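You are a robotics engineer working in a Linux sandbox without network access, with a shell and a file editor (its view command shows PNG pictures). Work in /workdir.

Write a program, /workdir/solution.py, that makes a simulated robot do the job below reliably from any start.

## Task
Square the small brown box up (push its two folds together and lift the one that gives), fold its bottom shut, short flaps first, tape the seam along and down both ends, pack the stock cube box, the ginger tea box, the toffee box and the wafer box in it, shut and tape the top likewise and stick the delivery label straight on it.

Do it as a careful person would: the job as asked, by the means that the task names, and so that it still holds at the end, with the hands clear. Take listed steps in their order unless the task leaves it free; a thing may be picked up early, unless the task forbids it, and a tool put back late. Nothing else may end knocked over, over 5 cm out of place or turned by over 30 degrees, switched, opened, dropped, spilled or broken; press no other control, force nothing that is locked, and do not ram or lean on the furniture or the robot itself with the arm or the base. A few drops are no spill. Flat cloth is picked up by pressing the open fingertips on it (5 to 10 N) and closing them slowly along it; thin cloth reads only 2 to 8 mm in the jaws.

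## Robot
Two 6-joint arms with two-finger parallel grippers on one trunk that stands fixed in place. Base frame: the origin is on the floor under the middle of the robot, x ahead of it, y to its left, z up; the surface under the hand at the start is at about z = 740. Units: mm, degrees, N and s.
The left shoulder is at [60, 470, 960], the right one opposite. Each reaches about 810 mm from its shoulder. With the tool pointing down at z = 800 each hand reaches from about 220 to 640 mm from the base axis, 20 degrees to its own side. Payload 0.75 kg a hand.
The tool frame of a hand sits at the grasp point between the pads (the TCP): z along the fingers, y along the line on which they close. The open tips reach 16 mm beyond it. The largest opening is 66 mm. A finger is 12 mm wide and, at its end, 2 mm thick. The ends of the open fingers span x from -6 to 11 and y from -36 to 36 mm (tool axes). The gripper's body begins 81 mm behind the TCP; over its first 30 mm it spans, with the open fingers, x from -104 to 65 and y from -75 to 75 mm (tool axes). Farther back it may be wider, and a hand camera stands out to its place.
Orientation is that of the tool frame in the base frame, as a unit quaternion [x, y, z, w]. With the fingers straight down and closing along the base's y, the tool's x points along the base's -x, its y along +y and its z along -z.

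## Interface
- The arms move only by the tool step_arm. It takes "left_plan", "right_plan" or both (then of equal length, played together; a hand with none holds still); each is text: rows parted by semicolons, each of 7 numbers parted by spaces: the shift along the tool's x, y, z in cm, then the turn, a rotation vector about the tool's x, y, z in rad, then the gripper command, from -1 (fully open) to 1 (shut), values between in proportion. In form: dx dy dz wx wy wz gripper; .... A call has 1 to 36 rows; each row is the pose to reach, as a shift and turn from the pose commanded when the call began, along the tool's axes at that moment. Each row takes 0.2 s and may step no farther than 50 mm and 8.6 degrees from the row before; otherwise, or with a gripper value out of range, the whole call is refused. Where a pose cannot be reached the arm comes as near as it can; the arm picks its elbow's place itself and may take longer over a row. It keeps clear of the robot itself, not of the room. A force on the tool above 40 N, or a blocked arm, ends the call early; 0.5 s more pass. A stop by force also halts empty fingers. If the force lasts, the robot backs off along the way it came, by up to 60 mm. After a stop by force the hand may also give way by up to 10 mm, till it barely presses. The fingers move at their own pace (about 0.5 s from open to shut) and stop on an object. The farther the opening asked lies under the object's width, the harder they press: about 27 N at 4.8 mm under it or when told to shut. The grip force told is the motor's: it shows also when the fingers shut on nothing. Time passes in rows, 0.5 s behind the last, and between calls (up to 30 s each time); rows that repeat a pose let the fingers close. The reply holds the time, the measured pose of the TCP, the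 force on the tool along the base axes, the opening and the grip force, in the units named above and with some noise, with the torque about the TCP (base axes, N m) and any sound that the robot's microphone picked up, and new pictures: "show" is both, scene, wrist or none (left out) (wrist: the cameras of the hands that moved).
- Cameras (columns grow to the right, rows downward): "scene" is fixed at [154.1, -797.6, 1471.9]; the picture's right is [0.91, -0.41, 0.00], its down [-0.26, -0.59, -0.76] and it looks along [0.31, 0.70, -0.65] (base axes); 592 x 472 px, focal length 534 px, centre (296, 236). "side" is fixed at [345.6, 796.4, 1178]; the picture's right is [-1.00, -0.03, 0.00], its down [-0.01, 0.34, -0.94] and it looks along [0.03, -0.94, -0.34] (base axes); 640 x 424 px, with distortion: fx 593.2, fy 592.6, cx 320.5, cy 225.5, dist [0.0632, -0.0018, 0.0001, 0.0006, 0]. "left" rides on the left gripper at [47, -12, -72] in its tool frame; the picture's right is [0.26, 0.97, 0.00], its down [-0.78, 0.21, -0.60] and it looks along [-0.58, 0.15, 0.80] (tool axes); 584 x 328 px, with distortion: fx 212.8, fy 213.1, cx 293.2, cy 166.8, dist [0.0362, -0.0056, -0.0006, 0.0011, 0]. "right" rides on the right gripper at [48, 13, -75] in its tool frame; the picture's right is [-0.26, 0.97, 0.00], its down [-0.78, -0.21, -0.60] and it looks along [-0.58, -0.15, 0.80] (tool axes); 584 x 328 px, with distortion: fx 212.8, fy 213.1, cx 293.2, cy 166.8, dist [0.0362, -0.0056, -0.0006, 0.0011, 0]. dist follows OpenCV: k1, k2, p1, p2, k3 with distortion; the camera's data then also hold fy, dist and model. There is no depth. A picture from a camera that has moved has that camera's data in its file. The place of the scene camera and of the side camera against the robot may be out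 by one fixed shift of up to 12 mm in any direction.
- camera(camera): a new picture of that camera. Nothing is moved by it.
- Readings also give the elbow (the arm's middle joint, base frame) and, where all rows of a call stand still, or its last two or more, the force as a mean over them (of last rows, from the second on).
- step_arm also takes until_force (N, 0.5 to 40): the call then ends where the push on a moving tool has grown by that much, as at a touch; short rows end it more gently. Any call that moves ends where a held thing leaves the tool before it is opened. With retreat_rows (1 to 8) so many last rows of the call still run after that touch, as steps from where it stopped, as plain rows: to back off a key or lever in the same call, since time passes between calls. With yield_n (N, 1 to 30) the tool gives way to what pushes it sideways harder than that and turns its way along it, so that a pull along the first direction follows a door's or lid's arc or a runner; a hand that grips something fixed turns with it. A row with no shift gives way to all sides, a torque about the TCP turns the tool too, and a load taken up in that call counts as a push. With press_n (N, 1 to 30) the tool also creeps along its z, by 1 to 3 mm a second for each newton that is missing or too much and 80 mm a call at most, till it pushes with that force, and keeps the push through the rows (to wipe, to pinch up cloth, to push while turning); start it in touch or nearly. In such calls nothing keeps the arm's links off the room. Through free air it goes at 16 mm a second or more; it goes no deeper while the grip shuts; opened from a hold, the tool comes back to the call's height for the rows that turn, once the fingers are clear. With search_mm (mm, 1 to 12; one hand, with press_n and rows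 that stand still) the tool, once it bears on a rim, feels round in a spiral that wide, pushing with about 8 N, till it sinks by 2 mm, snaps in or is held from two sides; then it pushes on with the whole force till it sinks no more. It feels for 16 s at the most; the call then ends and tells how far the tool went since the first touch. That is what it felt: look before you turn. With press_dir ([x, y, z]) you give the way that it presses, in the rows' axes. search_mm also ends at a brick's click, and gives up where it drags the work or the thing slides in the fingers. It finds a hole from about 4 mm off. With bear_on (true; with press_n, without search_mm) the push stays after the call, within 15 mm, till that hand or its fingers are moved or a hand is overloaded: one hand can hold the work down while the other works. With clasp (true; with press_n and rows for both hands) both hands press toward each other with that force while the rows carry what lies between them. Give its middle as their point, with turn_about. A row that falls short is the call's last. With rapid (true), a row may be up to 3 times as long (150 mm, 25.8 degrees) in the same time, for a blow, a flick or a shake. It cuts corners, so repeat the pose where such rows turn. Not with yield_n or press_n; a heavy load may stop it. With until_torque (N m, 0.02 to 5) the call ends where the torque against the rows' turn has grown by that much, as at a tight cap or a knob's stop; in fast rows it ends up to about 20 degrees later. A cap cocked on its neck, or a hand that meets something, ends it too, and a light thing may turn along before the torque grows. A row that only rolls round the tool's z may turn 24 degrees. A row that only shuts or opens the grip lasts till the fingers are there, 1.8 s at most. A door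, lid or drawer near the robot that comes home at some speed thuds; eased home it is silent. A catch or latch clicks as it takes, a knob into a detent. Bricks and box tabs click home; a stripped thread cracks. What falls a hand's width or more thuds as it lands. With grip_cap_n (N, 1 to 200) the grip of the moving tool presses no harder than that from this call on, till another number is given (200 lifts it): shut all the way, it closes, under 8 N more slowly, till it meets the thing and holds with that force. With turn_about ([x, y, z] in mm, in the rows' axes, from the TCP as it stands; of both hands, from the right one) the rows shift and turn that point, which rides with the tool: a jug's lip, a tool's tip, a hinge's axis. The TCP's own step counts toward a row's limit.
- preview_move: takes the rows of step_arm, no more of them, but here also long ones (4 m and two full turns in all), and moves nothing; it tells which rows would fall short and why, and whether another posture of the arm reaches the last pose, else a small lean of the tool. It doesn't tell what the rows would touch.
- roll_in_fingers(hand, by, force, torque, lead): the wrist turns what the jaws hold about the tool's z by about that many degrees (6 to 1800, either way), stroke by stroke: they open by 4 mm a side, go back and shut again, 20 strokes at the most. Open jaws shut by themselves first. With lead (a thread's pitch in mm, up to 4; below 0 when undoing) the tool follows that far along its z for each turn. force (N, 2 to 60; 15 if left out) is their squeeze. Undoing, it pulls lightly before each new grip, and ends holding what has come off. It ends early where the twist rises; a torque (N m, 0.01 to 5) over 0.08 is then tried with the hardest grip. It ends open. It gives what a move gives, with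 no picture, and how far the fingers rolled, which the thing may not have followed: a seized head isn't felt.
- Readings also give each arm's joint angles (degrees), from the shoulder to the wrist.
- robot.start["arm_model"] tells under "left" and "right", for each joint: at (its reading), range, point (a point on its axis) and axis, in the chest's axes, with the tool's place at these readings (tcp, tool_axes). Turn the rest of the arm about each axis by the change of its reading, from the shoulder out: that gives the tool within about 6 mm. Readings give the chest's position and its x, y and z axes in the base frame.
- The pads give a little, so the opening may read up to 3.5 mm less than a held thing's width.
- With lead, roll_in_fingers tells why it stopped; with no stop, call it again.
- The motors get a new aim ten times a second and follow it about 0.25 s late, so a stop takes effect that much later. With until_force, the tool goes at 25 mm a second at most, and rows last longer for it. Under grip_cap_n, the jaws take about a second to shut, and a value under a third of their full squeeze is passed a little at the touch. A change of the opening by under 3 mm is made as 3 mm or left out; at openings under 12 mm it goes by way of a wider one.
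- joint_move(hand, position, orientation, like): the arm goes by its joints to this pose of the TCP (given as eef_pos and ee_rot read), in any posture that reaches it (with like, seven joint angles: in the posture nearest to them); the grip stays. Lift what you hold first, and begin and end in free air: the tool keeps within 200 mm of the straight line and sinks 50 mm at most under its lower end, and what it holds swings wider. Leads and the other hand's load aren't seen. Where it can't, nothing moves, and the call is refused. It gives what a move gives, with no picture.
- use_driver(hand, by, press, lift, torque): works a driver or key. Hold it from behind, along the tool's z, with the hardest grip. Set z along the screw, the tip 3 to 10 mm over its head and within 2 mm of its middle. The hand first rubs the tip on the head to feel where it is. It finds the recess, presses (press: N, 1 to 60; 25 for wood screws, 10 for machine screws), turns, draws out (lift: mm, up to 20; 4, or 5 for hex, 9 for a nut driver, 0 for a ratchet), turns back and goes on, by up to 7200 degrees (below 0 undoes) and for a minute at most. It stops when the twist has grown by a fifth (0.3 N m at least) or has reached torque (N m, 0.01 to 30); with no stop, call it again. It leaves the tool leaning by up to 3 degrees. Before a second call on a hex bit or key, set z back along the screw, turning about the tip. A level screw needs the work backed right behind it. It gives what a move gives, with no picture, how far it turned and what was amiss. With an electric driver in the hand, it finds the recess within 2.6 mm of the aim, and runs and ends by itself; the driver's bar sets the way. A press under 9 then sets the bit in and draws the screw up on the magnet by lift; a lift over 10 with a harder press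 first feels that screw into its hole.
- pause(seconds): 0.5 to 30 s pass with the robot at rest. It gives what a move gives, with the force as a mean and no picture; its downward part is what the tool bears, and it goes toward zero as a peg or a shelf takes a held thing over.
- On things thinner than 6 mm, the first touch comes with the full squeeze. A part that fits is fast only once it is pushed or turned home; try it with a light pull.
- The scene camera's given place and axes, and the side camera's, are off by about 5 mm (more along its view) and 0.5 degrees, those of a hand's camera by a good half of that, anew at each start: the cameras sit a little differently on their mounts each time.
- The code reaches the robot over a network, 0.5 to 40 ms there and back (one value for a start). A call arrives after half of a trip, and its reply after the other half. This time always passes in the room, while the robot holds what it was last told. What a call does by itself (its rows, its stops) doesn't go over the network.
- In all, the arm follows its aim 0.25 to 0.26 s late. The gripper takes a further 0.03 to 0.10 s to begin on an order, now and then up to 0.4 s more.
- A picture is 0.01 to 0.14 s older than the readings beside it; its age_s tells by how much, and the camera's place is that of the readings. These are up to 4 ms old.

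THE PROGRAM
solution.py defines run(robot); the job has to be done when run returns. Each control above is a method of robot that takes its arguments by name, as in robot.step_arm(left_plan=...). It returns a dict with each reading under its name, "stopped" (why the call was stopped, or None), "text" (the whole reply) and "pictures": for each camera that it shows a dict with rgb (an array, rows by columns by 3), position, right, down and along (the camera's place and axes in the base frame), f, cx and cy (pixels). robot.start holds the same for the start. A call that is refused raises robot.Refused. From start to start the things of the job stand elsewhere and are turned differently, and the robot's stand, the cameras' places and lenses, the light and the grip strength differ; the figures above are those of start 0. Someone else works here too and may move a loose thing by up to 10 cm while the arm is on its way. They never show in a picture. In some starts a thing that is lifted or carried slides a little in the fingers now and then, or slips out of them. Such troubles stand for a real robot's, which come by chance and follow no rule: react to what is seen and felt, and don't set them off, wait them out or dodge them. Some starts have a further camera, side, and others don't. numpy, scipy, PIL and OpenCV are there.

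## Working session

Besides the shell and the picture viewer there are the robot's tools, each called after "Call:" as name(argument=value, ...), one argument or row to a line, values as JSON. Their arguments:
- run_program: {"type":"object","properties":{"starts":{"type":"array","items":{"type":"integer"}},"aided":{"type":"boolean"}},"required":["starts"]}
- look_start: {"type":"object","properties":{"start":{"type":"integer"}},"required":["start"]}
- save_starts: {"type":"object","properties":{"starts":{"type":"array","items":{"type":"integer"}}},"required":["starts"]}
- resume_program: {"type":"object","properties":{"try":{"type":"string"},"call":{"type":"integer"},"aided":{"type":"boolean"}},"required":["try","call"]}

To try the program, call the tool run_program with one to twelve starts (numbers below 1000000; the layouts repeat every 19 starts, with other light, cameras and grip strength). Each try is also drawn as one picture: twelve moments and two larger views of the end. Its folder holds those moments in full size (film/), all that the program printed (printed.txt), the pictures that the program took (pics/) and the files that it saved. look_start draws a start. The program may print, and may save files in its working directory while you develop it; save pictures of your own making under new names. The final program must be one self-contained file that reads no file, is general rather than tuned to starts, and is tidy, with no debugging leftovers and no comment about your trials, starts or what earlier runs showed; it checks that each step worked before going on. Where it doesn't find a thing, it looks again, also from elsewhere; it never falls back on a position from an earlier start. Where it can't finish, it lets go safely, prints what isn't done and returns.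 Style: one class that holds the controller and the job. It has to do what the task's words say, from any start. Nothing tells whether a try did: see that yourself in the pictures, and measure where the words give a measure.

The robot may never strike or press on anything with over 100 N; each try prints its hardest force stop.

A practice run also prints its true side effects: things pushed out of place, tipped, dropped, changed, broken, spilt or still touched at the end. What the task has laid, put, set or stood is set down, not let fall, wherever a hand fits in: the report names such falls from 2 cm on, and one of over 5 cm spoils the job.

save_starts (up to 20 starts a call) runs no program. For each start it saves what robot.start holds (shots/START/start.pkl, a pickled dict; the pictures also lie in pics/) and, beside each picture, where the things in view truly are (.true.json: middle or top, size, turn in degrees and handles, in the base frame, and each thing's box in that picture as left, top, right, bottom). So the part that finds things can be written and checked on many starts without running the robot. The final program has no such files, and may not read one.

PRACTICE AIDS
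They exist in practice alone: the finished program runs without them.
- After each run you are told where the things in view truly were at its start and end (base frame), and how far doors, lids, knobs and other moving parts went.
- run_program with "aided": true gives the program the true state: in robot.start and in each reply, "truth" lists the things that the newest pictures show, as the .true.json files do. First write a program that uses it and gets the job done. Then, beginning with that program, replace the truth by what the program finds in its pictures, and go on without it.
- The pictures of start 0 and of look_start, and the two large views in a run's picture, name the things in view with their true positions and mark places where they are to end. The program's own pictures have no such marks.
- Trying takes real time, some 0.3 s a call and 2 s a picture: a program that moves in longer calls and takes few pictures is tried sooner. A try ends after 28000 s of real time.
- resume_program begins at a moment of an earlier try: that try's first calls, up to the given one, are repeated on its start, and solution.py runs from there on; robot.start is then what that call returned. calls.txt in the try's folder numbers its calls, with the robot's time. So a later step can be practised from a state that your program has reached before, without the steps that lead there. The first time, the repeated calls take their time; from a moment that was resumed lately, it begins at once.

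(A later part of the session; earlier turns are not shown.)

Call:
run_program(
  starts=[21,28,38,42,46,49,50,52,53,54,56,25],
  aided=true,
)

```text
start 21: the program ran to its end; ended at 1794 s after 676 calls; force stops 0; side effects: none; picture: runs/079_start21/film.png
truly, at the start (base frame, mm): small brown box middle [386.0, -202.0, 742.0], turned -112.0 degrees; stock cube box middle [398.0, -23.0, 755.0], turned -160.0 degrees; small brown box inside top [344.0, -186.0, 818.0], turned -112.0 degrees; ginger tea box middle [384.0, 144.0, 760.0], turned -175.0 degrees; toffee box middle [347.0, 271.0, 756.0], turned 96.0 degrees; wafer box middle [610.0, -57.0, 759.0], turned -71.0 degrees; delivery label middle [572.0, 94.0, 815.0], turned -84.0 degrees; small brown box back top flap middle [412.0, -374.0, 751.0], turned to 0.0 degrees (shut 90.0, open 0.0); small brown box back wall middle [330.0, -341.0, 751.0], turned to 178.0 degrees (shut 90.0, open 0.0); small brown box front top flap middle [468.0, -235.0, 742.0], turned to 0.0 degrees (shut 90.0, open 0.0); small brown box left top flap middle [478.0, -201.0, 748.0], turned to 0.0 degrees (shut 90.0, open 0.0); small brown box left wall middle [399.0, -170.0, 748.0], turned to 2.0 degrees (shut 90.0, open 0.0); small brown box back bottom flap middle [247.0, -308.0, 751.0], turned to 0.0 degrees (shut 90.0, open 0.0); small brown box right bottom flap middle [238.0, -342.0, 744.0], turned to -0.0 degrees (shut 90.0, open 0.0); red tape gun middle [401.0, -591.0, 769.0], turned 5.0 degrees; small brown box front bottom flap middle [303.0, -169.0, 742.0], turned to 0.0 degrees (shut 90.0, open 0.0)
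truly, at the end (base frame, mm): small brown box middle [384.0, -55.0, 792.0], turned -35.0 degrees; stock cube box middle [324.0, -53.0, 762.0], turned -35.0 degrees; small brown box inside top [340.0, -118.0, 748.0], turned -35.0 degrees; ginger tea box middle [411.0, -112.0, 767.0], turned 143.0 degrees; toffee box middle [275.0, -120.0, 763.0], turned 145.0 degrees; wafer box middle [365.0, -181.0, 766.0], turned 144.0 degrees; delivery label middle [340.0, -114.0, 845.0], turned -125.0 degrees; red tape gun middle [409.0, -596.0, 769.0], turned 2.0 degrees; small brown box back top flap middle [318.0, -150.0, 843.0], turned to 90.2 degrees (shut 90.0, open 0.0); small brown box right top flap middle [401.0, -161.0, 839.0], turned to 90.0 degrees (shut 90.0, open 0.0); small brown box back wall middle [296.0, -181.0, 792.0], turned to 90.3 degrees (shut 90.0, open 0.0); small brown box right wall middle [432.0, -183.0, 792.0], turned to 89.7 degrees (shut 90.0, open 0.0); small brown box front top flap middle [362.0, -86.0, 843.0], turned to 90.3 degrees (shut 90.0, open 0.0)
truly, parts that move: small brown box back top flap turns from 90 (shut) to 0 (open) degrees: 0 at the start, -24.1 to 90.3 on the way, 90.2 at the end; small brown box back wall turns from 90 (shut) to 0 (open) degrees: 178 at the start, 87 to 178 on the way, 90.3 at the end; small brown box front top flap turns from 90 (shut) to 0 (open) degrees: 0 at the start, -19 to 90.3 on the way, 90.3 at the end; small brown box left top flap turns from 90 (shut) to 0 (open) degrees: 0 at the start, 0 to 115.5 on the way, 90 at the end; small brown box left wall turns from 90 (shut) to 0 (open) degrees: 2 at the start, 2 to 93 on the way, 89.7 at the end; small brown box back bottom flap turns from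 90 (shut) to 0 (open) degrees: 0 at the start, -10.5 to 90.3 on the way, 90 at the end; small brown box right bottom flap turns from 90 (shut) to 0 (open) degrees: -0 at the start, -0 to 118.1 on the way, 89.7 at the end; small brown box front bottom flap turns from 90 (shut) to 0 (open) degrees: 0 at the start, -1.4 to 90.3 on the way, 90 at the end
Could not shut and tape its bottom: the long flaps are not down.
Could not shut and tape its bottom: the right hand cannot get at its work.
Could not shut and tape its bottom: the long flaps are not down.
Could not shut and tape the top: the long flap has jammed on a short one.
The label lies 5 mm and 0 degrees off its place.
The box is packed, taped and labelled.

start 28: the program ran to its end; ended at 1380 s after 498 calls; force stops 0; side effects: none; picture: runs/079_start28/film.png
truly, at the start (base frame, mm): small brown box middle [405.0, -105.0, 742.0], turned -84.0 degrees; stock cube box middle [408.0, 68.0, 755.0], turned 171.0 degrees; small brown box inside top [360.0, -110.0, 818.0], turned -84.0 degrees; ginger tea box middle [328.0, 271.0, 760.0], turned 85.0 degrees; toffee box middle [442.0, 170.0, 756.0], turned 96.0 degrees; wafer box middle [589.0, 260.0, 759.0], turned -172.0 degrees; delivery label middle [610.0, 132.0, 815.0], turned -111.0 degrees; small brown box left bottom flap middle [316.0, -79.0, 748.0], turned to 0.0 degrees (shut 90.0, open 0.0); small brown box front bottom flap middle [316.0, -114.0, 742.0], turned to 0.0 degrees (shut 90.0, open 0.0); small brown box left wall middle [401.0, -70.0, 748.0], turned to 2.0 degrees (shut 90.0, open 0.0); small brown box back bottom flap middle [332.0, -264.0, 751.0], turned to 0.0 degrees (shut 90.0, open 0.0); small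 brown box back wall middle [420.0, -254.0, 751.0], turned to 178.0 degrees (shut 90.0, open 0.0); small brown box right bottom flap middle [339.0, -298.0, 744.0], turned to -0.0 degrees (shut 90.0, open 0.0); small brown box left top flap middle [485.0, -61.0, 748.0], turned to 0.0 degrees (shut 90.0, open 0.0); small brown box front top flap middle [493.0, -96.0, 742.0], turned to 0.0 degrees (shut 90.0, open 0.0); small brown box right wall middle [424.0, -289.0, 744.0], turned to 2.0 degrees (shut 90.0, open 0.0)
truly, at the end (base frame, mm): small brown box middle [412.0, -52.0, 792.0], turned -37.0 degrees; stock cube box middle [351.0, -48.0, 762.0], turned -35.0 degrees; small brown box inside top [366.0, -114.0, 748.0], turned -37.0 degrees; ginger tea box middle [443.0, -110.0, 767.0], turned 143.0 degrees; toffee box middle [303.0, -112.0, 763.0], turned -36.0 degrees; wafer box middle [387.0, -178.0, 766.0], turned 138.0 degrees; delivery label middle [368.0, -112.0, 845.0], turned -126.0 degrees; small brown box back top flap middle [343.0, -145.0, 843.0], turned to 90.2 degrees (shut 90.0, open 0.0); small brown box back wall middle [321.0, -176.0, 792.0], turned to 90.2 degrees (shut 90.0, open 0.0); small brown box right top flap middle [426.0, -158.0, 839.0], turned to 90.0 degrees (shut 90.0, open 0.0); small brown box right wall middle [456.0, -181.0, 792.0], turned to 89.8 degrees (shut 90.0, open 0.0); red tape gun middle [567.0, -412.0, 769.0], turned 18.0 degrees
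truly, parts that move: small brown box left bottom flap turns from 90 (shut) to 0 (open) degrees: 0 at the start, 0 to 128.8 on the way, 89.7 at the end; small brown box front bottom flap turns from 90 (shut) to 0 (open) degrees: 0 at the start, -1.5 to 90.3 on the way, 90 at the end; small brown box left wall turns from 90 (shut) to 0 (open) degrees: 2 at the start, 2 to 90.2 on the way, 89.8 at the end; small brown box back bottom flap turns from 90 (shut) to 0 (open) degrees: 0 at the start, -11.4 to 90.3 on the way, 90 at the end; small brown box back wall turns from 90 (shut) to 0 (open) degrees: 178 at the start, 89.9 to 178 on the way, 90.2 at the end; small brown box right bottom flap turns from 90 (shut) to 0 (open) degrees: -0 at the start, -0 to 132.4 on the way, 89.9 at the end; small brown box left top flap turns from 90 (shut) to 0 (open) degrees: 0 at the start, 0 to 125.4 on the way, 90 at the end; small brown box front top flap turns from 90 (shut) to 0 (open) degrees: 0 at the start, -19.6 to 90.3 on the way, 90.3 at the end
Could not shut and tape its bottom: the long flaps are not down.
The label lies 4 mm and 0 degrees off its place.
The box is packed, taped and labelled.

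start 38: the program ran to its end; ended at 1365 s after 500 calls; force stops 0; side effects: none; picture: runs/079_start38/film.png
truly, at the start (base frame, mm): small brown box middle [446.0, -216.0, 742.0], turned -52.0 degrees; stock cube box middle [340.0, 80.0, 755.0], turned -7.0 degrees; small brown box inside top [411.0, -243.0, 818.0], turned -52.0 degrees; ginger tea box middle [362.0, 188.0, 760.0], turned -79.0 degrees; toffee box middle [470.0, 8.0, 756.0], turned 137.0 degrees; wafer box middle [443.0, 196.0, 759.0], turned -95.0 degrees; delivery label middle [559.0, 233.0, 815.0], turned -60.0 degrees; small brown box front bottom flap middle [376.0, -270.0, 742.0], turned to 0.0 degrees (shut 90.0, open 0.0); small brown box left bottom flap middle [357.0, -240.0, 748.0], turned to 0.0 degrees (shut 90.0, open 0.0); small brown box back bottom flap middle [468.0, -389.0, 751.0], turned to 0.0 degrees (shut 90.0, open 0.0); small brown box left wall middle [425.0, -188.0, 748.0], turned to 2.0 degrees (shut 90.0, open 0.0); small brown box back wall middle [538.0, -334.0, 751.0], turned to 178.0 degrees (shut 90.0, open 0.0); small brown box left top flap middle [492.0, -136.0, 748.0], turned to 0.0 degrees (shut 90.0, open 0.0); small brown box front top flap middle [516.0, -161.0, 742.0], turned to 0.0 degrees (shut 90.0, open 0.0); small brown box back top flap middle [608.0, -280.0, 751.0], turned to 0.0 degrees (shut 90.0, open 0.0); small brown box right top flap middle [627.0, -310.0, 744.0], turned to -0.0 degrees (shut 90.0, open 0.0)
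truly, at the end (base frame, mm): small brown box middle [408.0, -45.0, 792.0], turned -33.0 degrees; stock cube box middle [345.0, -45.0, 762.0], turned 148.0 degrees; small brown box inside top [367.0, -110.0, 748.0], turned -33.0 degrees; ginger tea box middle [385.0, -173.0, 767.0], turned 153.0 degrees; toffee box middle [305.0, -114.0, 763.0], turned 148.0 degrees; wafer box middle [427.0, -102.0, 766.0], turned -31.0 degrees; delivery label middle [360.0, -106.0, 845.0], turned -127.0 degrees; small brown box back top flap middle [346.0, -143.0, 843.0], turned to 90.3 degrees (shut 90.0, open 0.0); red tape gun middle [496.0, -571.0, 769.0], turned 15.0 degrees; small brown box back wall middle [326.0, -175.0, 792.0], turned to 90.2 degrees (shut 90.0, open 0.0); small brown box right top flap middle [429.0, -150.0, 839.0], turned to 90.0 degrees (shut 90.0, open 0.0)
truly, parts that move: small brown box front bottom flap turns from 90 (shut) to 0 (open) degrees: 0 at the start, -1.3 to 90.3 on the way, 90 at the end; small brown box left bottom flap turns from 90 (shut) to 0 (open) degrees: 0 at the start, 0 to 125.8 on the way, 89.7 at the end; small brown box back bottom flap turns from 90 (shut) to 0 (open) degrees: 0 at the start, -8.6 to 90.3 on the way, 90 at the end; small brown box left wall turns from 90 (shut) to 0 (open) degrees: 2 at the start, 2 to 91.4 on the way, 89.8 at the end; small brown box back wall turns from 90 (shut) to 0 (open) degrees: 178 at the start, 88.7 to 178 on the way, 90.2 at the end; small brown box left top flap turns from 90 (shut) to 0 (open) degrees: 0 at the start, 0 to 125.9 on the way, 90 at the end; small brown box front top flap turns from 90 (shut) to 0 (open) degrees: 0 at the start, -21.7 to 90.3 on the way, 90.3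 at the end; small brown box back top flap turns from 90 (shut) to 0 (open) degrees: 0 at the start, -26.5 to 90.3 on the way, 90.3 at the end
The label lies 9 mm and 4 degrees off its place.
The box is packed, taped and labelled.

start 42: the program ran to its end; ended at 1341 s after 480 calls; force stops 0; side effects: none; picture: runs/079_start42/film.png
truly, at the start (base frame, mm): small brown box middle [401.0, -155.0, 742.0], turned -88.0 degrees; stock cube box middle [257.0, 144.0, 755.0], turned -22.0 degrees; small brown box inside top [356.0, -157.0, 818.0], turned -88.0 degrees; ginger tea box middle [259.0, 260.0, 760.0], turned 14.0 degrees; toffee box middle [431.0, 62.0, 756.0], turned 32.0 degrees; wafer box middle [412.0, 204.0, 759.0], turned -18.0 degrees; delivery label middle [546.0, 127.0, 815.0], turned -71.0 degrees; small brown box back bottom flap middle [318.0, -309.0, 751.0], turned to 0.0 degrees (shut 90.0, open 0.0); small brown box back wall middle [407.0, -305.0, 751.0], turned to 178.0 degrees (shut 90.0, open 0.0); small brown box front bottom flap middle [312.0, -159.0, 742.0], turned to 0.0 degrees (shut 90.0, open 0.0); small brown box left bottom flap middle [315.0, -124.0, 748.0], turned to 0.0 degrees (shut 90.0, open 0.0); small brown box left wall middle [399.0, -120.0, 748.0], turned to 2.0 degrees (shut 90.0, open 0.0); small brown box back top flap middle [496.0, -302.0, 751.0], turned to 0.0 degrees (shut 90.0, open 0.0); small brown box front top flap middle [490.0, -152.0, 742.0], turned to 0.0 degrees (shut 90.0, open 0.0); small brown box left top flap middle [484.0, -117.0, 748.0], turned to 0.0 degrees (shut 90.0, open 0.0); label feeder middle [570.0, 135.0, 777.0], turned -71.0 degrees
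truly, at the end (base frame, mm): small brown box middle [375.0, -53.0, 792.0], turned -32.0 degrees; stock cube box middle [312.0, -59.0, 762.0], turned 151.0 degrees; small brown box inside top [335.0, -118.0, 748.0], turned -32.0 degrees; ginger tea box middle [404.0, -106.0, 767.0], turned 151.0 degrees; toffee box middle [274.0, -130.0, 763.0], turned 150.0 degrees; wafer box middle [357.0, -179.0, 766.0], turned -32.0 degrees; delivery label middle [335.0, -118.0, 845.0], turned -125.0 degrees; red tape gun middle [412.0, -493.0, 769.0], turned 0.0 degrees; small brown box back top flap middle [315.0, -152.0, 843.0], turned to 90.3 degrees (shut 90.0, open 0.0); small brown box back wall middle [295.0, -184.0, 792.0], turned to 90.3 degrees (shut 90.0, open 0.0); small brown box right top flap middle [398.0, -157.0, 839.0], turned to 90.0 degrees (shut 90.0, open 0.0); small brown box right wall middle [430.0, -177.0, 792.0], turned to 89.7 degrees (shut 90.0, open 0.0); small brown box front top flap middle [355.0, -85.0, 843.0], turned to 90.3 degrees (shut 90.0, open 0.0); small brown box left top flap middle [273.0, -80.0, 839.0], turned to 90.0 degrees (shut 90.0, open 0.0)
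truly, parts that move: small brown box back bottom flap turns from 90 (shut) to 0 (open) degrees: 0 at the start, -9.5 to 90.3 on the way, 90 at the end; small brown box back wall turns from 90 (shut) to 0 (open) degrees: 178 at the start, 90.2 to 178 on the way, 90.3 at the end; small brown box front bottom flap turns from 90 (shut) to 0 (open) degrees: 0 at the start, -1.5 to 90.3 on the way, 90 at the end; small brown box left bottom flap turns from 90 (shut) to 0 (open) degrees: 0 at the start, 0 to 127.7 on the way, 89.7 at the end; small brown box left wall turns from 90 (shut) to 0 (open) degrees: 2 at the start, 2 to 89.8 on the way, 89.7 at the end; small brown box back top flap turns from 90 (shut) to 0 (open) degrees: 0 at the start, -26 to 90.3 on the way, 90.3 at the end; small brown box front top flap turns from 90 (shut) to 0 (open) degrees: 0 at the start, -20 to 90.3 on the way, 90.3 at the end; small brown box left top flap turns from 90 (shut) to 0 (open) degrees: 0 at the start, 0 to 124.3 on the way, 90 at the end
The label lies 3 mm and 4 degrees off its place.
The box is packed, taped and labelled.

start 46: the program ran to its end; ended at 732 s after 282 calls; force stops 1, the hardest at 46 N; side effects: none; picture: runs/079_start46/film.png
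truly, at the start (base frame, mm): small brown box middle [414.0, -150.0, 742.0], turned -74.0 degrees; stock cube box middle [296.0, 34.0, 755.0], turned 16.0 degrees; small brown box inside top [371.0, -163.0, 818.0], turned -74.0 degrees; ginger tea box middle [241.0, 159.0, 760.0], turned -3.0 degrees; toffee box middle [415.0, 35.0, 756.0], turned -84.0 degrees; wafer box middle [404.0, 218.0, 759.0], turned 154.0 degrees; delivery label middle [540.0, 58.0, 815.0], turned -55.0 degrees; small brown box back bottom flap middle [371.0, -319.0, 751.0], turned to 0.0 degrees (shut 90.0, open 0.0); small brown box back wall middle [456.0, -294.0, 751.0], turned to 178.0 degrees (shut 90.0, open 0.0); small brown box front bottom flap middle [328.0, -175.0, 742.0], turned to 0.0 degrees (shut 90.0, open 0.0); small brown box left bottom flap middle [322.0, -140.0, 748.0], turned to 0.0 degrees (shut 90.0, open 0.0); small brown box left wall middle [404.0, -116.0, 748.0], turned to 2.0 degrees (shut 90.0, open 0.0); small brown box right bottom flap middle [384.0, -351.0, 744.0], turned to -0.0 degrees (shut 90.0, open 0.0); small brown box right wall middle [466.0, -328.0, 744.0], turned to 2.0 degrees (shut 90.0, open 0.0); small brown box back top flap middle [541.0, -269.0, 751.0], turned to 0.0 degrees (shut 90.0, open 0.0); label feeder middle [561.0, 73.0, 777.0], turned -55.0 degrees
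truly, at the end (base frame, mm): small brown box middle [490.0, 7.0, 866.0], turned 111.0 degrees; stock cube box middle [493.0, 281.0, 755.0], turned 60.0 degrees; small brown box inside top [419.0, -21.0, 911.0], turned 111.0 degrees; ginger tea box middle [241.0, 159.0, 760.0], turned -3.0 degrees; toffee box middle [417.0, 138.0, 756.0], turned -5.0 degrees; wafer box middle [404.0, 218.0, 759.0], turned 154.0 degrees; delivery label middle [540.0, 58.0, 815.0], turned -55.0 degrees; red tape gun middle [439.0, -519.0, 769.0], turned -2.0 degrees; small brown box left wall middle [459.0, -123.0, 866.0], turned to 88.3 degrees (shut 90.0, open 0.0); small brown box left bottom flap middle [446.0, -87.0, 914.0], turned to 88.3 degrees (shut 90.0, open 0.0); small brown box right bottom flap middle [390.0, 49.0, 914.0], turned to 88.3 degrees (shut 90.0, open 0.0)
truly, parts that move: small brown box back bottom flap turns from 90 (shut) to 0 (open) degrees: 0 at the start, -10.9 to 90.3 on the way, 52.8 at the end; small brown box back wall turns from 90 (shut) to 0 (open) degrees: 178 at the start, 89.3 to 178 on the way, 91.7 at the end; small brown box front bottom flap turns from 90 (shut) to 0 (open) degrees: 0 at the start, -1.5 to 90.3 on the way, 51.4 at the end; small brown box left bottom flap turns from 90 (shut) to 0 (open) degrees: 0 at the start, 0 to 127.4 on the way, 88.3 at the end; small brown box left wall turns from 90 (shut) to 0 (open) degrees: 2 at the start, 2 to 90.7 on the way, 88.3 at the end; small brown box right bottom flap turns from 90 (shut) to 0 (open) degrees: -0 at the start, -0 to 127 on the way, 88.3 at the end; small brown box right wall turns from 90 (shut) to 0 (open) degrees: 2 at the start, 2 to 90.7 on the way, 88.5 at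 the end; small brown box back top flap turns from 90 (shut) to 0 (open) degrees: 0 at the start, -4.4 to 1.8 on the way, 0.2 at the end
Could not shut and tape its bottom: the long flaps are not down.
Could not shut and tape its bottom: a move was stopped in row 23 (left hand): the force on the tool passed its limit at 46 N (the readings are from after the stop); the commanded pose is now the measured one.
Could not shut and tape its bottom: the right hand cannot get at its work.
Could not shut and tape its bottom: the right hand cannot get at its work.
Could not shut and tape its bottom: the right hand cannot get at its work.
Not done: shut and tape its bottom, turn it over, pack 1 of the goods, pack 2 of the goods, pack 3 of the goods, pack 4 of the goods, shut and tape the top, stick the label on, clear the hands.

start 49: the program ran to its end; ended at 957 s after 352 calls; force stops 0; side effects: none; picture: runs/079_start49/film.png
truly, at the start (base frame, mm): small brown box middle [399.0, -94.0, 742.0], turned -107.0 degrees; stock cube box middle [231.0, 85.0, 755.0], turned 1.0 degrees; small brown box inside top [356.0, -81.0, 818.0], turned -107.0 degrees; ginger tea box middle [359.0, 99.0, 760.0], turned 164.0 degrees; toffee box middle [330.0, 294.0, 756.0], turned -62.0 degrees; wafer box middle [295.0, 193.0, 759.0], turned -5.0 degrees; delivery label middle [482.0, 155.0, 815.0], turned -61.0 degrees; small brown box left bottom flap middle [328.0, -36.0, 748.0], turned to 0.0 degrees (shut 90.0, open 0.0); small brown box front bottom flap middle [314.0, -68.0, 742.0], turned to 0.0 degrees (shut 90.0, open 0.0); small brown box left wall middle [409.0, -61.0, 748.0], turned to 2.0 degrees (shut 90.0, open 0.0); small brown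 box back bottom flap middle [270.0, -211.0, 751.0], turned to 0.0 degrees (shut 90.0, open 0.0); small brown box back wall middle [355.0, -237.0, 751.0], turned to 178.0 degrees (shut 90.0, open 0.0); small brown box left top flap middle [491.0, -86.0, 748.0], turned to 0.0 degrees (shut 90.0, open 0.0); small brown box front top flap middle [484.0, -121.0, 742.0], turned to 0.0 degrees (shut 90.0, open 0.0); small brown box right bottom flap middle [263.0, -246.0, 744.0], turned to -0.0 degrees (shut 90.0, open 0.0); small brown box right wall middle [344.0, -271.0, 744.0], turned to 2.0 degrees (shut 90.0, open 0.0)
truly, at the end (base frame, mm): small brown box middle [428.0, 41.0, 866.0], turned 94.0 degrees; stock cube box middle [231.0, 85.0, 755.0], turned 1.0 degrees; small brown box inside top [351.0, 36.0, 911.0], turned 94.0 degrees; ginger tea box middle [444.0, 285.0, 760.0], turned -165.0 degrees; toffee box middle [330.0, 294.0, 756.0], turned -62.0 degrees; wafer box middle [295.0, 193.0, 759.0], turned -5.0 degrees; delivery label middle [482.0, 155.0, 815.0], turned -61.0 degrees; red tape gun middle [390.0, -500.0, 769.0], turned 2.0 degrees; small brown box right wall middle [343.0, 147.0, 866.0], turned to 90.4 degrees (shut 90.0, open 0.0); small brown box right bottom flap middle [346.0, 109.0, 915.0], turned to 87.4 degrees (shut 90.0, open 0.0); small brown box left wall middle [359.0, -77.0, 866.0], turned to 90.4 degrees (shut 90.0, open 0.0); small brown box right top flap middle [343.0, 147.0, 782.0], turned to 0.0 degrees (shut 90.0, open 0.0); small brown box back bottom flap middle [299.0, 31.0, 946.0], turned to 40.0 degrees (shut 90.0, open 0.0); small brown box left bottom flap middle [356.0, -38.0, 915.0], turned to 86.7 degrees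 (shut 90.0, open 0.0)
truly, parts that move: small brown box left bottom flap turns from 90 (shut) to 0 (open) degrees: 0 at the start, 0 to 122.5 on the way, 86.7 at the end; small brown box front bottom flap turns from 90 (shut) to 0 (open) degrees: 0 at the start, -1.4 to 90.4 on the way, 51.4 at the end; small brown box left wall turns from 90 (shut) to 0 (open) degrees: 2 at the start, 2 to 92.4 on the way, 90.4 at the end; small brown box back bottom flap turns from 90 (shut) to 0 (open) degrees: 0 at the start, -10.9 to 70.7 on the way, 40 at the end; small brown box back wall turns from 90 (shut) to 0 (open) degrees: 178 at the start, 87.5 to 178 on the way, 89.6 at the end; small brown box left top flap turns from 90 (shut) to 0 (open) degrees: 0 at the start, 0 to 0 on the way, 0 at the end; small brown box front top flap turns from 90 (shut) to 0 (open) degrees: 0 at the start, -0.1 to 7.5 on the way, -0 at the end; small brown box right bottom flap turns from 90 (shut) to 0 (open) degrees: -0 at the start, -0 to 123.5 on the way, 87.4 at the end
Could not shut and tape its bottom: the long flaps are not down.
Could not shut and tape its bottom: the long flaps are not down.
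Could not shut and tape its bottom: the long flaps are not down.
Could not shut and tape its bottom: the right hand cannot get at its work.
Could not shut and tape its bottom: a move was stopped in row 24 (right hand): the arm was blocked; the commanded pose is now the measured one.
Not done: shut and tape its bottom, turn it over, pack 1 of the goods, pack 2 of the goods, pack 3 of the goods, pack 4 of the goods, shut and tape the top, stick the label on, clear the hands.

start 50: the program ran to its end; ended at 1572 s after 551 calls; force stops 1, the hardest at 43 N; side effects: none; picture: runs/079_start50/film.png
truly, at the start (base frame, mm): small brown box middle [375.0, -162.0, 742.0], turned -86.0 degrees; stock cube box middle [292.0, -3.0, 755.0], turned 175.0 degrees; small brown box inside top [331.0, -165.0, 818.0], turned -86.0 degrees; ginger tea box middle [338.0, 166.0, 760.0], turned -4.0 degrees; toffee box middle [424.0, 55.0, 756.0], turned 36.0 degrees; wafer box middle [282.0, 277.0, 759.0], turned 164.0 degrees; delivery label middle [543.0, 120.0, 815.0], turned -65.0 degrees; small brown box back wall middle [386.0, -311.0, 751.0], turned to 178.0 degrees (shut 90.0, open 0.0); small brown box back top flap middle [474.0, -305.0, 751.0], turned to 0.0 degrees (shut 90.0, open 0.0); small brown box left wall middle [373.0, -127.0, 748.0], turned to 2.0 degrees (shut 90.0, open 0.0); small brown box right wall middle [388.0, -346.0, 744.0], turned to 2.0 degrees (shut 90.0, open 0.0); small brown box front top flap middle [464.0, -155.0, 742.0], turned to 0.0 degrees (shut 90.0, open 0.0); small brown box back bottom flap middle [297.0, -317.0, 751.0], turned to 0.0 degrees (shut 90.0, open 0.0); small brown box left top flap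 middle [457.0, -121.0, 748.0], turned to 0.0 degrees (shut 90.0, open 0.0); small brown box right top flap middle [473.0, -340.0, 744.0], turned to -0.0 degrees (shut 90.0, open 0.0); small brown box front bottom flap middle [286.0, -168.0, 742.0], turned to 0.0 degrees (shut 90.0, open 0.0)
truly, at the end (base frame, mm): small brown box middle [392.0, -63.0, 792.0], turned -35.0 degrees; stock cube box middle [332.0, -59.0, 762.0], turned -36.0 degrees; small brown box inside top [348.0, -125.0, 748.0], turned -35.0 degrees; ginger tea box middle [422.0, -120.0, 767.0], turned 143.0 degrees; toffee box middle [282.0, -128.0, 763.0], turned 146.0 degrees; wafer box middle [373.0, -187.0, 766.0], turned -36.0 degrees; delivery label middle [348.0, -123.0, 845.0], turned -125.0 degrees; red tape gun middle [407.0, -519.0, 769.0], turned 9.0 degrees; small brown box back top flap middle [326.0, -157.0, 843.0], turned to 90.2 degrees (shut 90.0, open 0.0); small brown box right top flap middle [408.0, -168.0, 839.0], turned to 89.9 degrees (shut 90.0, open 0.0); small brown box back wall middle [304.0, -189.0, 792.0], turned to 90.4 degrees (shut 90.0, open 0.0); small brown box right wall middle [439.0, -190.0, 792.0], turned to 89.6 degrees (shut 90.0, open 0.0); small brown box front top flap middle [370.0, -94.0, 843.0], turned to 90.3 degrees (shut 90.0, open 0.0)
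truly, parts that move: small brown box back wall turns from 90 (shut) to 0 (open) degrees: 178 at the start, 89.2 to 178 on the way, 90.4 at the end; small brown box back top flap turns from 90 (shut) to 0 (open) degrees: 0 at the start, -24.6 to 90.3 on the way, 90.2 at the end; small brown box left wall turns from 90 (shut) to 0 (open) degrees: 2 at the start, 2 to 90.9 on the way, 89.6 at the end; small brown box right wall turns from 90 (shut) to 0 (open) degrees: 2 at the start, 2 to 90.8 on the way, 89.6 at the end; small brown box front top flap turns from 90 (shut) to 0 (open) degrees: 0 at the start, -19 to 90.3 on the way, 90.3 at the end; small brown box back bottom flap turns from 90 (shut) to 0 (open) degrees: 0 at the start, -11.1 to 90.3 on the way, 90 at the end; small brown box left top flap turns from 90 (shut) to 0 (open) degrees: 0 at the start, 0 to 116 on the way, 89.9 at the end; small brown box right top flap turns from 90 (shut) to 0 (open) degrees: -0 at the start, -0 to 119 on the way, 89.9 at the end
Could not shut and tape its bottom: the long flaps are not down.
Could not shut and tape its bottom: a move was stopped in row 22 (left hand): the force on the tool passed its limit at 43 N (the readings are from after the stop); the commanded pose is now the measured one.
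Could not shut and tape the top: the long flap has jammed on a short one.
The label lies 3 mm and 1 degrees off its place.
The box is packed, taped and labelled.

start 52: the program ran to its end; ended at 1474 s after 523 calls; force stops 0; side effects: none; picture: runs/079_start52/film.png
truly, at the start (base frame, mm): small brown box middle [390.0, -75.0, 742.0], turned -90.0 degrees; stock cube box middle [315.0, 94.0, 755.0], turned -118.0 degrees; small brown box inside top [345.0, -75.0, 818.0], turned -90.0 degrees; ginger tea box middle [398.0, 232.0, 760.0], turned 9.0 degrees; toffee box middle [455.0, 147.0, 756.0], turned -86.0 degrees; wafer box middle [436.0, 321.0, 759.0], turned 7.0 degrees; delivery label middle [545.0, 180.0, 815.0], turned -90.0 degrees; small brown box left bottom flap middle [305.0, -40.0, 748.0], turned to 0.0 degrees (shut 90.0, open 0.0); small brown box front bottom flap middle [301.0, -75.0, 742.0], turned to 0.0 degrees (shut 90.0, open 0.0); small brown box left wall middle [390.0, -40.0, 748.0], turned to 2.0 degrees (shut 90.0, open 0.0); small brown box back bottom flap middle [301.0, -225.0, 751.0], turned to 0.0 degrees (shut 90.0, open 0.0); small brown box back wall middle [390.0, -225.0, 751.0], turned to 178.0 degrees (shut 90.0, open 0.0); small brown box left top flap middle [475.0, -40.0, 748.0], turned to 0.0 degrees (shut 90.0, open 0.0); small brown box right bottom flap middle [305.0, -260.0, 744.0], turned to -0.0 degrees (shut 90.0, open 0.0); small brown box front top flap middle [479.0, -75.0, 742.0], turned to 0.0 degrees (shut 90.0, open 0.0); small brown box right wall middle [390.0, -260.0, 744.0], turned to 2.0 degrees (shut 90.0, open 0.0)
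truly, at the end (base frame, mm): small brown box middle [412.0, -37.0, 792.0], turned -34.0 degrees; stock cube box middle [356.0, -38.0, 762.0], turned -33.0 degrees; small brown box inside top [369.0, -101.0, 748.0], turned -34.0 degrees; ginger tea box middle [438.0, -89.0, 767.0], turned -34.0 degrees; toffee box middle [308.0, -103.0, 763.0], turned -35.0 degrees; wafer box middle [389.0, -162.0, 766.0], turned -38.0 degrees; delivery label middle [367.0, -98.0, 845.0], turned -125.0 degrees; red tape gun middle [417.0, -488.0, 769.0], turned 9.0 degrees; small brown box back top flap middle [346.0, -132.0, 843.0], turned to 90.2 degrees (shut 90.0, open 0.0); small brown box back wall middle [325.0, -164.0, 792.0], turned to 89.7 degrees (shut 90.0, open 0.0); small brown box right top flap middle [429.0, -142.0, 839.0], turned to 90.0 degrees (shut 90.0, open 0.0); small brown box right wall middle [461.0, -164.0, 792.0], turned to 90.3 degrees (shut 90.0, open 0.0)
truly, parts that move: small brown box left bottom flap turns from 90 (shut) to 0 (open) degrees: 0 at the start, 0 to 127.7 on the way, 89.7 at the end; small brown box front bottom flap turns from 90 (shut) to 0 (open) degrees: 0 at the start, -1.5 to 90.3 on the way, 90 at the end; small brown box left wall turns from 90 (shut) to 0 (open) degrees: 2 at the start, 2 to 93.3 on the way, 90.3 at the end; small brown box back bottom flap turns from 90 (shut) to 0 (open) degrees: 0 at the start, -10.9 to 90.3 on the way, 90 at the end; small brown box back wall turns from 90 (shut) to 0 (open) degrees: 178 at the start, 86.7 to 178 on the way, 89.7 at the end; small brown box left top flap turns from 90 (shut) to 0 (open) degrees: 0 at the start, 0 to 127.8 on the way, 90 at the end; small brown box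 right bottom flap turns from 90 (shut) to 0 (open) degrees: -0 at the start, -0 to 129.9 on the way, 89.7 at the end; small brown box front top flap turns from 90 (shut) to 0 (open) degrees: 0 at the start, -19.8 to 90.3 on the way, 90.3 at the end
Could not shut and tape its bottom: the long flaps are not down.
Could not pack 1 of the goods: the right hand cannot get at its work.
The label lies 7 mm and 0 degrees off its place.
The box is packed, taped and labelled.

start 53: the program ran to its end; ended at 1567 s after 588 calls; force stops 0; side effects: none; picture: runs/079_start53/film.png
truly, at the start (base frame, mm): small brown box middle [270.0, -191.0, 742.0], turned -76.0 degrees; stock cube box middle [253.0, 12.0, 755.0], turned 117.0 degrees; small brown box inside top [227.0, -202.0, 818.0], turned -76.0 degrees; ginger tea box middle [280.0, 212.0, 760.0], turned -116.0 degrees; toffee box middle [389.0, -7.0, 756.0], turned -14.0 degrees; wafer box middle [370.0, 105.0, 759.0], turned -82.0 degrees; delivery label middle [529.0, -11.0, 815.0], turned -86.0 degrees; small brown box back top flap middle [392.0, -315.0, 751.0], turned to 0.0 degrees (shut 90.0, open 0.0); small brown box back wall middle [306.0, -337.0, 751.0], turned to 178.0 degrees (shut 90.0, open 0.0); small brown box front top flap middle [356.0, -170.0, 742.0], turned to 0.0 degrees (shut 90.0, open 0.0); small brown box left top flap middle [344.0, -137.0, 748.0], turned to 0.0 degrees (shut 90.0, open 0.0); label feeder middle [555.0, -9.0, 777.0], turned -86.0 degrees; small brown box left wall middle [262.0, -157.0, 748.0], turned to 2.0 degrees (shut 90.0, open 0.0); small brown box right top flap middle [397.0, -350.0, 744.0], turned to -0.0 degrees (shut 90.0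, open 0.0); small brown box right wall middle [314.0, -371.0, 744.0], turned to 2.0 degrees (shut 90.0, open 0.0); small brown box back bottom flap middle [220.0, -358.0, 751.0], turned to 0.0 degrees (shut 90.0, open 0.0)
truly, at the end (base frame, mm): small brown box middle [400.0, -58.0, 792.0], turned -34.0 degrees; stock cube box middle [337.0, -56.0, 762.0], turned -34.0 degrees; small brown box inside top [357.0, -122.0, 748.0], turned -34.0 degrees; ginger tea box middle [379.0, -187.0, 767.0], turned 149.0 degrees; toffee box middle [300.0, -127.0, 763.0], turned -34.0 degrees; wafer box middle [426.0, -118.0, 766.0], turned -33.0 degrees; delivery label middle [359.0, -122.0, 845.0], turned -122.0 degrees; red tape gun middle [414.0, -555.0, 769.0], turned 21.0 degrees; small brown box back top flap middle [337.0, -155.0, 843.0], turned to 90.3 degrees (shut 90.0, open 0.0); small brown box back wall middle [315.0, -187.0, 792.0], turned to 90.5 degrees (shut 90.0, open 0.0); small brown box right top flap middle [419.0, -164.0, 839.0], turned to 90.0 degrees (shut 90.0, open 0.0); small brown box right wall middle [451.0, -185.0, 792.0], turned to 89.5 degrees (shut 90.0, open 0.0); small brown box front top flap middle [379.0, -90.0, 843.0], turned to 90.2 degrees (shut 90.0, open 0.0); small brown box left top flap middle [296.0, -81.0, 839.0], turned to 90.0 degrees (shut 90.0, open 0.0)
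truly, parts that move: small brown box back top flap turns from 90 (shut) to 0 (open) degrees: 0 at the start, -25.9 to 90.3 on the way, 90.3 at the end; small brown box back wall turns from 90 (shut) to 0 (open) degrees: 178 at the start, 88.5 to 178 on the way, 90.5 at the end; small brown box front top flap turns from 90 (shut) to 0 (open) degrees: 0 at the start, -21.3 to 90.3 on the way, 90.2 at the end; small brown box left top flap turns from 90 (shut) to 0 (open) degrees: 0 at the start, 0 to 124.2 on the way, 90 at the end; small brown box left wall turns from 90 (shut) to 0 (open) degrees: 2 at the start, 2 to 91.5 on the way, 89.5 at the end; small brown box right top flap turns from 90 (shut) to 0 (open) degrees: -0 at the start, -0 to 123 on the way, 90 at the end; small brown box right wall turns from 90 (shut) to 0 (open) degrees: 2 at the start, 2 to 91.5 on the way, 89.5 at the end; small brown box back bottom flap turns from 90 (shut) to 0 (open) degrees: 0 at the start, -8.1 to 90.3 on the way, 90 at the end
Could not shut and tape its bottom: the long flaps are not down.
Could not shut and tape its bottom: the left hand cannot get at its work.
The label lies 3 mm and 2 degrees off its place.
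The box is packed, taped and labelled.

start 54: the program ran to its end; ended at 1838 s after 663 calls; force stops 0; side effects: none; picture: runs/079_start54/film.png
truly, at the start (base frame, mm): small brown box middle [385.0, -172.0, 742.0], turned -81.0 degrees; stock cube box middle [573.0, -48.0, 755.0], turned -34.0 degrees; small brown box inside top [341.0, -179.0, 818.0], turned -81.0 degrees; ginger tea box middle [416.0, 97.0, 760.0], turned -3.0 degrees; toffee box middle [485.0, 173.0, 756.0], turned -11.0 degrees; wafer box middle [441.0, 8.0, 759.0], turned 174.0 degrees; delivery label middle [642.0, 94.0, 815.0], turned -89.0 degrees; small brown box left wall middle [379.0, -137.0, 748.0], turned to 2.0 degrees (shut 90.0, open 0.0); small brown box front bottom flap middle [297.0, -186.0, 742.0], turned to 0.0 degrees (shut 90.0, open 0.0); small brown box left bottom flap middle [295.0, -151.0, 748.0], turned to 0.0 degrees (shut 90.0, open 0.0); small brown box back wall middle [408.0, -320.0, 751.0], turned to 178.0 degrees (shut 90.0, open 0.0); small brown box back bottom flap middle [321.0, -334.0, 751.0], turned to 0.0 degrees (shut 90.0, open 0.0); small brown box left top flap middle [463.0, -124.0, 748.0], turned to 0.0 degrees (shut 90.0, open 0.0); small brown box front top flap middle [472.0, -158.0, 742.0], turned to 0.0 degrees (shut 90.0, open 0.0); small brown box right wall middle [414.0, -355.0, 744.0], turned to 2.0 degrees (shut 90.0, open 0.0); small brown box right bottom flap middle [330.0, -368.0, 744.0], turned to -0.0 degrees (shut 90.0, open 0.0)
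truly, at the end (base frame, mm): small brown box middle [432.0, -53.0, 792.0], turned -32.0 degrees; stock cube box middle [373.0, -55.0, 762.0], turned 149.0 degrees; small brown box inside top [392.0, -118.0, 748.0], turned -32.0 degrees; ginger tea box middle [416.0, -180.0, 767.0], turned 152.0 degrees; toffee box middle [330.0, -127.0, 763.0], turned 148.0 degrees; wafer box middle [462.0, -113.0, 766.0], turned -30.0 degrees; delivery label middle [391.0, -120.0, 845.0], turned -123.0 degrees; small brown box back top flap middle [373.0, -152.0, 843.0], turned to 90.3 degrees (shut 90.0, open 0.0); small brown box back wall middle [353.0, -184.0, 792.0], turned to 90.4 degrees (shut 90.0, open 0.0); small brown box right top flap middle [455.0, -158.0, 839.0], turned to 90.0 degrees (shut 90.0, open 0.0); small brown box right wall middle [488.0, -178.0, 792.0], turned to 89.6 degrees (shut 90.0, open 0.0); small brown box left top flap middle [330.0, -80.0, 839.0], turned to 90.0 degrees (shut 90.0, open 0.0); small brown box front top flap middle [412.0, -86.0, 843.0], turned to 90.3 degrees (shut 90.0, open 0.0)
truly, parts that move: small brown box left wall turns from 90 (shut) to 0 (open) degrees: 2 at the start, 2 to 89.8 on the way, 89.6 at the end; small brown box front bottom flap turns from 90 (shut) to 0 (open) degrees: 0 at the start, -1.5 to 90.3 on the way, 90 at the end; small brown box left bottom flap turns from 90 (shut) to 0 (open) degrees: 0 at the start, 0 to 126.3 on the way, 89.7 at the end; small brown box back wall turns from 90 (shut) to 0 (open) degrees: 178 at the start, 90.2 to 178 on the way, 90.4 at the end; small brown box back bottom flap turns from 90 (shut) to 0 (open) degrees: 0 at the start, -5.3 to 90.3 on the way, 90 at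 the end; small brown box left top flap turns from 90 (shut) to 0 (open) degrees: 0 at the start, 0 to 123.9 on the way, 90 at the end; small brown box front top flap turns from 90 (shut) to 0 (open) degrees: 0 at the start, -22.7 to 90.3 on the way, 90.3 at the end; small brown box right wall turns from 90 (shut) to 0 (open) degrees: 2 at the start, 2 to 89.8 on the way, 89.6 at the end
Could not shut and tape its bottom: the right hand cannot get at its work.
Could not shut and tape its bottom: the right hand cannot get at its work.
The label lies 5 mm and 2 degrees off its place.
The box is packed, taped and labelled.

start 56: the program ran to its end; ended at 752 s after 285 calls; force stops 0; side effects: none; picture: runs/079_start56/film.png
truly, at the start (base frame, mm): small brown box middle [397.0, -169.0, 742.0], turned -91.0 degrees; stock cube box middle [330.0, 8.0, 755.0], turned -89.0 degrees; small brown box inside top [353.0, -168.0, 818.0], turned -91.0 degrees; ginger tea box middle [351.0, 223.0, 760.0], turned -37.0 degrees; toffee box middle [477.0, 22.0, 756.0], turned 29.0 degrees; wafer box middle [470.0, 142.0, 759.0], turned 71.0 degrees; delivery label middle [614.0, 124.0, 815.0], turned -114.0 degrees; small brown box left bottom flap middle [313.0, -132.0, 748.0], turned to 0.0 degrees (shut 90.0, open 0.0); small brown box front bottom flap middle [309.0, -167.0, 742.0], turned to 0.0 degrees (shut 90.0, open 0.0); small brown box left wall middle [398.0, -134.0, 748.0], turned to 2.0 degrees (shut 90.0, open 0.0); small brown box back bottom flap middle [305.0, -317.0, 751.0], turned to 0.0 degrees (shut 90.0, open 0.0); small brown box left top flap middle [483.0, -136.0, 748.0], turned to 0.0 degrees (shut 90.0, open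 0.0); small brown box back wall middle [394.0, -319.0, 751.0], turned to 178.0 degrees (shut 90.0, open 0.0); small brown box front top flap middle [486.0, -171.0, 742.0], turned to 0.0 degrees (shut 90.0, open 0.0); small brown box right bottom flap middle [309.0, -353.0, 744.0], turned to -0.0 degrees (shut 90.0, open 0.0); small brown box right wall middle [394.0, -355.0, 744.0], turned to 2.0 degrees (shut 90.0, open 0.0)
truly, at the end (base frame, mm): small brown box middle [515.0, 37.0, 864.0], turned 105.0 degrees; stock cube box middle [285.0, 108.0, 755.0], turned -70.0 degrees; small brown box inside top [450.0, 20.0, 923.0], turned 105.0 degrees; ginger tea box middle [351.0, 223.0, 760.0], turned -37.0 degrees; toffee box middle [524.0, 85.0, 756.0], turned 17.0 degrees; wafer box middle [480.0, 178.0, 759.0], turned 70.0 degrees; delivery label middle [614.0, 124.0, 815.0], turned -114.0 degrees; red tape gun middle [474.0, -559.0, 769.0], turned 30.0 degrees; small brown box right wall middle [412.0, 128.0, 879.0], turned to 87.6 degrees (shut 90.0, open 0.0); small brown box right bottom flap middle [430.0, 94.0, 926.0], turned to 88.2 degrees (shut 90.0, open 0.0)
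truly, parts that move: small brown box left bottom flap turns from 90 (shut) to 0 (open) degrees: 0 at the start, 0 to 130.1 on the way, 88.5 at the end; small brown box front bottom flap turns from 90 (shut) to 0 (open) degrees: 0 at the start, -1.5 to 80.4 on the way, 45.6 at the end; small brown box left wall turns from 90 (shut) to 0 (open) degrees: 2 at the start, 2 to 91 on the way, 87.6 at the end; small brown box back bottom flap turns from 90 (shut) to 0 (open) degrees: 0 at the start, -9 to 64.7 on the way, 35.3 at the end; small brown box left top flap turns from 90 (shut) to 0 (open) degrees: 0 at the start, 0 to 0 on the way, -0 at the end; small brown box back wall turns from 90 (shut) to 0 (open) degrees: 178 at the start, 89 to 178 on the way, 92.4 at the end; small brown box front top flap turns from 90 (shut) to 0 (open) degrees: 0 at the start, -0.8 to 5.9 on the way, 1.8 at the end; small brown box right bottom flap turns from 90 (shut) to 0 (open) degrees: -0 at the start, -0 to 132.3 on the way, 88.2 at the end
Could not shut and tape its bottom: the right hand cannot get at its work.
Could not shut and tape its bottom: the tape was not cut.
Could not shut and tape its bottom: the right hand cannot get at its work.
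Could not shut and tape its bottom: the right hand cannot get at its work.
Could not shut and tape its bottom: the right hand cannot get at its work.
Not done: shut and tape its bottom, turn it over, pack 1 of the goods, pack 2 of the goods, pack 3 of the goods, pack 4 of the goods, shut and tape the top, stick the label on, clear the hands.

start 25: the program ran to its end; ended at 1756 s after 658 calls; force stops 0; side effects: none; picture: runs/079_start25/film.png
truly, at the start (base frame, mm): small brown box middle [356.0, -196.0, 742.0], turned -115.0 degrees; stock cube box middle [252.0, 14.0, 755.0], turned 0.0 degrees; small brown box inside top [316.0, -177.0, 818.0], turned -115.0 degrees; ginger tea box middle [346.0, 242.0, 760.0], turned 15.0 degrees; toffee box middle [355.0, -10.0, 756.0], turned -8.0 degrees; wafer box middle [325.0, 135.0, 759.0], turned 126.0 degrees; delivery label middle [493.0, 44.0, 815.0], turned -73.0 degrees; label feeder middle [518.0, 51.0, 777.0], turned -73.0 degrees; small brown box left bottom flap middle [294.0, -128.0, 748.0], turned to 0.0 degrees (shut 90.0, open 0.0); small brown box back top flap middle [374.0, -370.0, 751.0], turned to 0.0 degrees (shut 90.0, open 0.0); small brown box back wall middle [293.0, -332.0, 751.0], turned to 178.0 degrees (shut 90.0, open 0.0); small brown box right top flap middle [356.0, -400.0, 744.0], turned to -0.0 degrees (shut 90.0, open 0.0); small brown box front top flap middle [437.0, -234.0, 742.0], turned to 0.0 degrees (shut 90.0, open 0.0); small brown box left top flap middle [448.0, -200.0, 748.0], turned to 0.0 degrees (shut 90.0, open 0.0); small brown box right wall middle [278.0, -364.0, 744.0], turned to 2.0 degrees (shut 90.0, open 0.0); small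 brown box left wall middle [371.0, -164.0, 748.0], turned to 2.0 degrees (shut 90.0, open 0.0)
truly, at the end (base frame, mm): small brown box middle [384.0, -50.0, 792.0], turned -33.0 degrees; stock cube box middle [324.0, -49.0, 762.0], turned 146.0 degrees; small brown box inside top [342.0, -114.0, 748.0], turned -33.0 degrees; ginger tea box middle [416.0, -106.0, 767.0], turned 146.0 degrees; toffee box middle [280.0, -120.0, 763.0], turned 146.0 degrees; wafer box middle [368.0, -173.0, 766.0], turned -35.0 degrees; delivery label middle [339.0, -116.0, 845.0], turned -123.0 degrees; red tape gun middle [404.0, -581.0, 769.0], turned 24.0 degrees; small brown box back top flap middle [321.0, -146.0, 843.0], turned to 90.2 degrees (shut 90.0, open 0.0); small brown box back wall middle [300.0, -178.0, 792.0], turned to 90.4 degrees (shut 90.0, open 0.0); small brown box right top flap middle [403.0, -155.0, 839.0], turned to 89.9 degrees (shut 90.0, open 0.0); small brown box right wall middle [435.0, -176.0, 792.0], turned to 89.6 degrees (shut 90.0, open 0.0)
truly, parts that move: small brown box left bottom flap turns from 90 (shut) to 0 (open) degrees: 0 at the start, 0 to 116.9 on the way, 89.7 at the end; small brown box back top flap turns from 90 (shut) to 0 (open) degrees: 0 at the start, -24.8 to 90.3 on the way, 90.2 at the end; small brown box back wall turns from 90 (shut) to 0 (open) degrees: 178 at the start, 86.8 to 178 on the way, 90.4 at the end; small brown box right top flap turns from 90 (shut) to 0 (open) degrees: -0 at the start, -0 to 114.9 on the way, 89.9 at the end; small brown box front top flap turns from 90 (shut) to 0 (open) degrees: 0 at the start, -16.3 to 90.3 on the way, 90.2 at the end; small brown box left top flap turns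 from 90 (shut) to 0 (open) degrees: 0 at the start, 0 to 112.9 on the way, 89.9 at the end; small brown box right wall turns from 90 (shut) to 0 (open) degrees: 2 at the start, 2 to 93.2 on the way, 89.6 at the end; small brown box left wall turns from 90 (shut) to 0 (open) degrees: 2 at the start, 2 to 93.2 on the way, 89.6 at the end
Could not square the box: a move was stopped in row 6 (left hand): the held thing left the tool; the commanded pose is now the measured one.
Could not shut and tape its bottom: the long flaps are not down.
Could not shut and tape its bottom: the long flaps are not down.
The label lies 4 mm and 0 degrees off its place.
The box is packed, taped and labelled.
```

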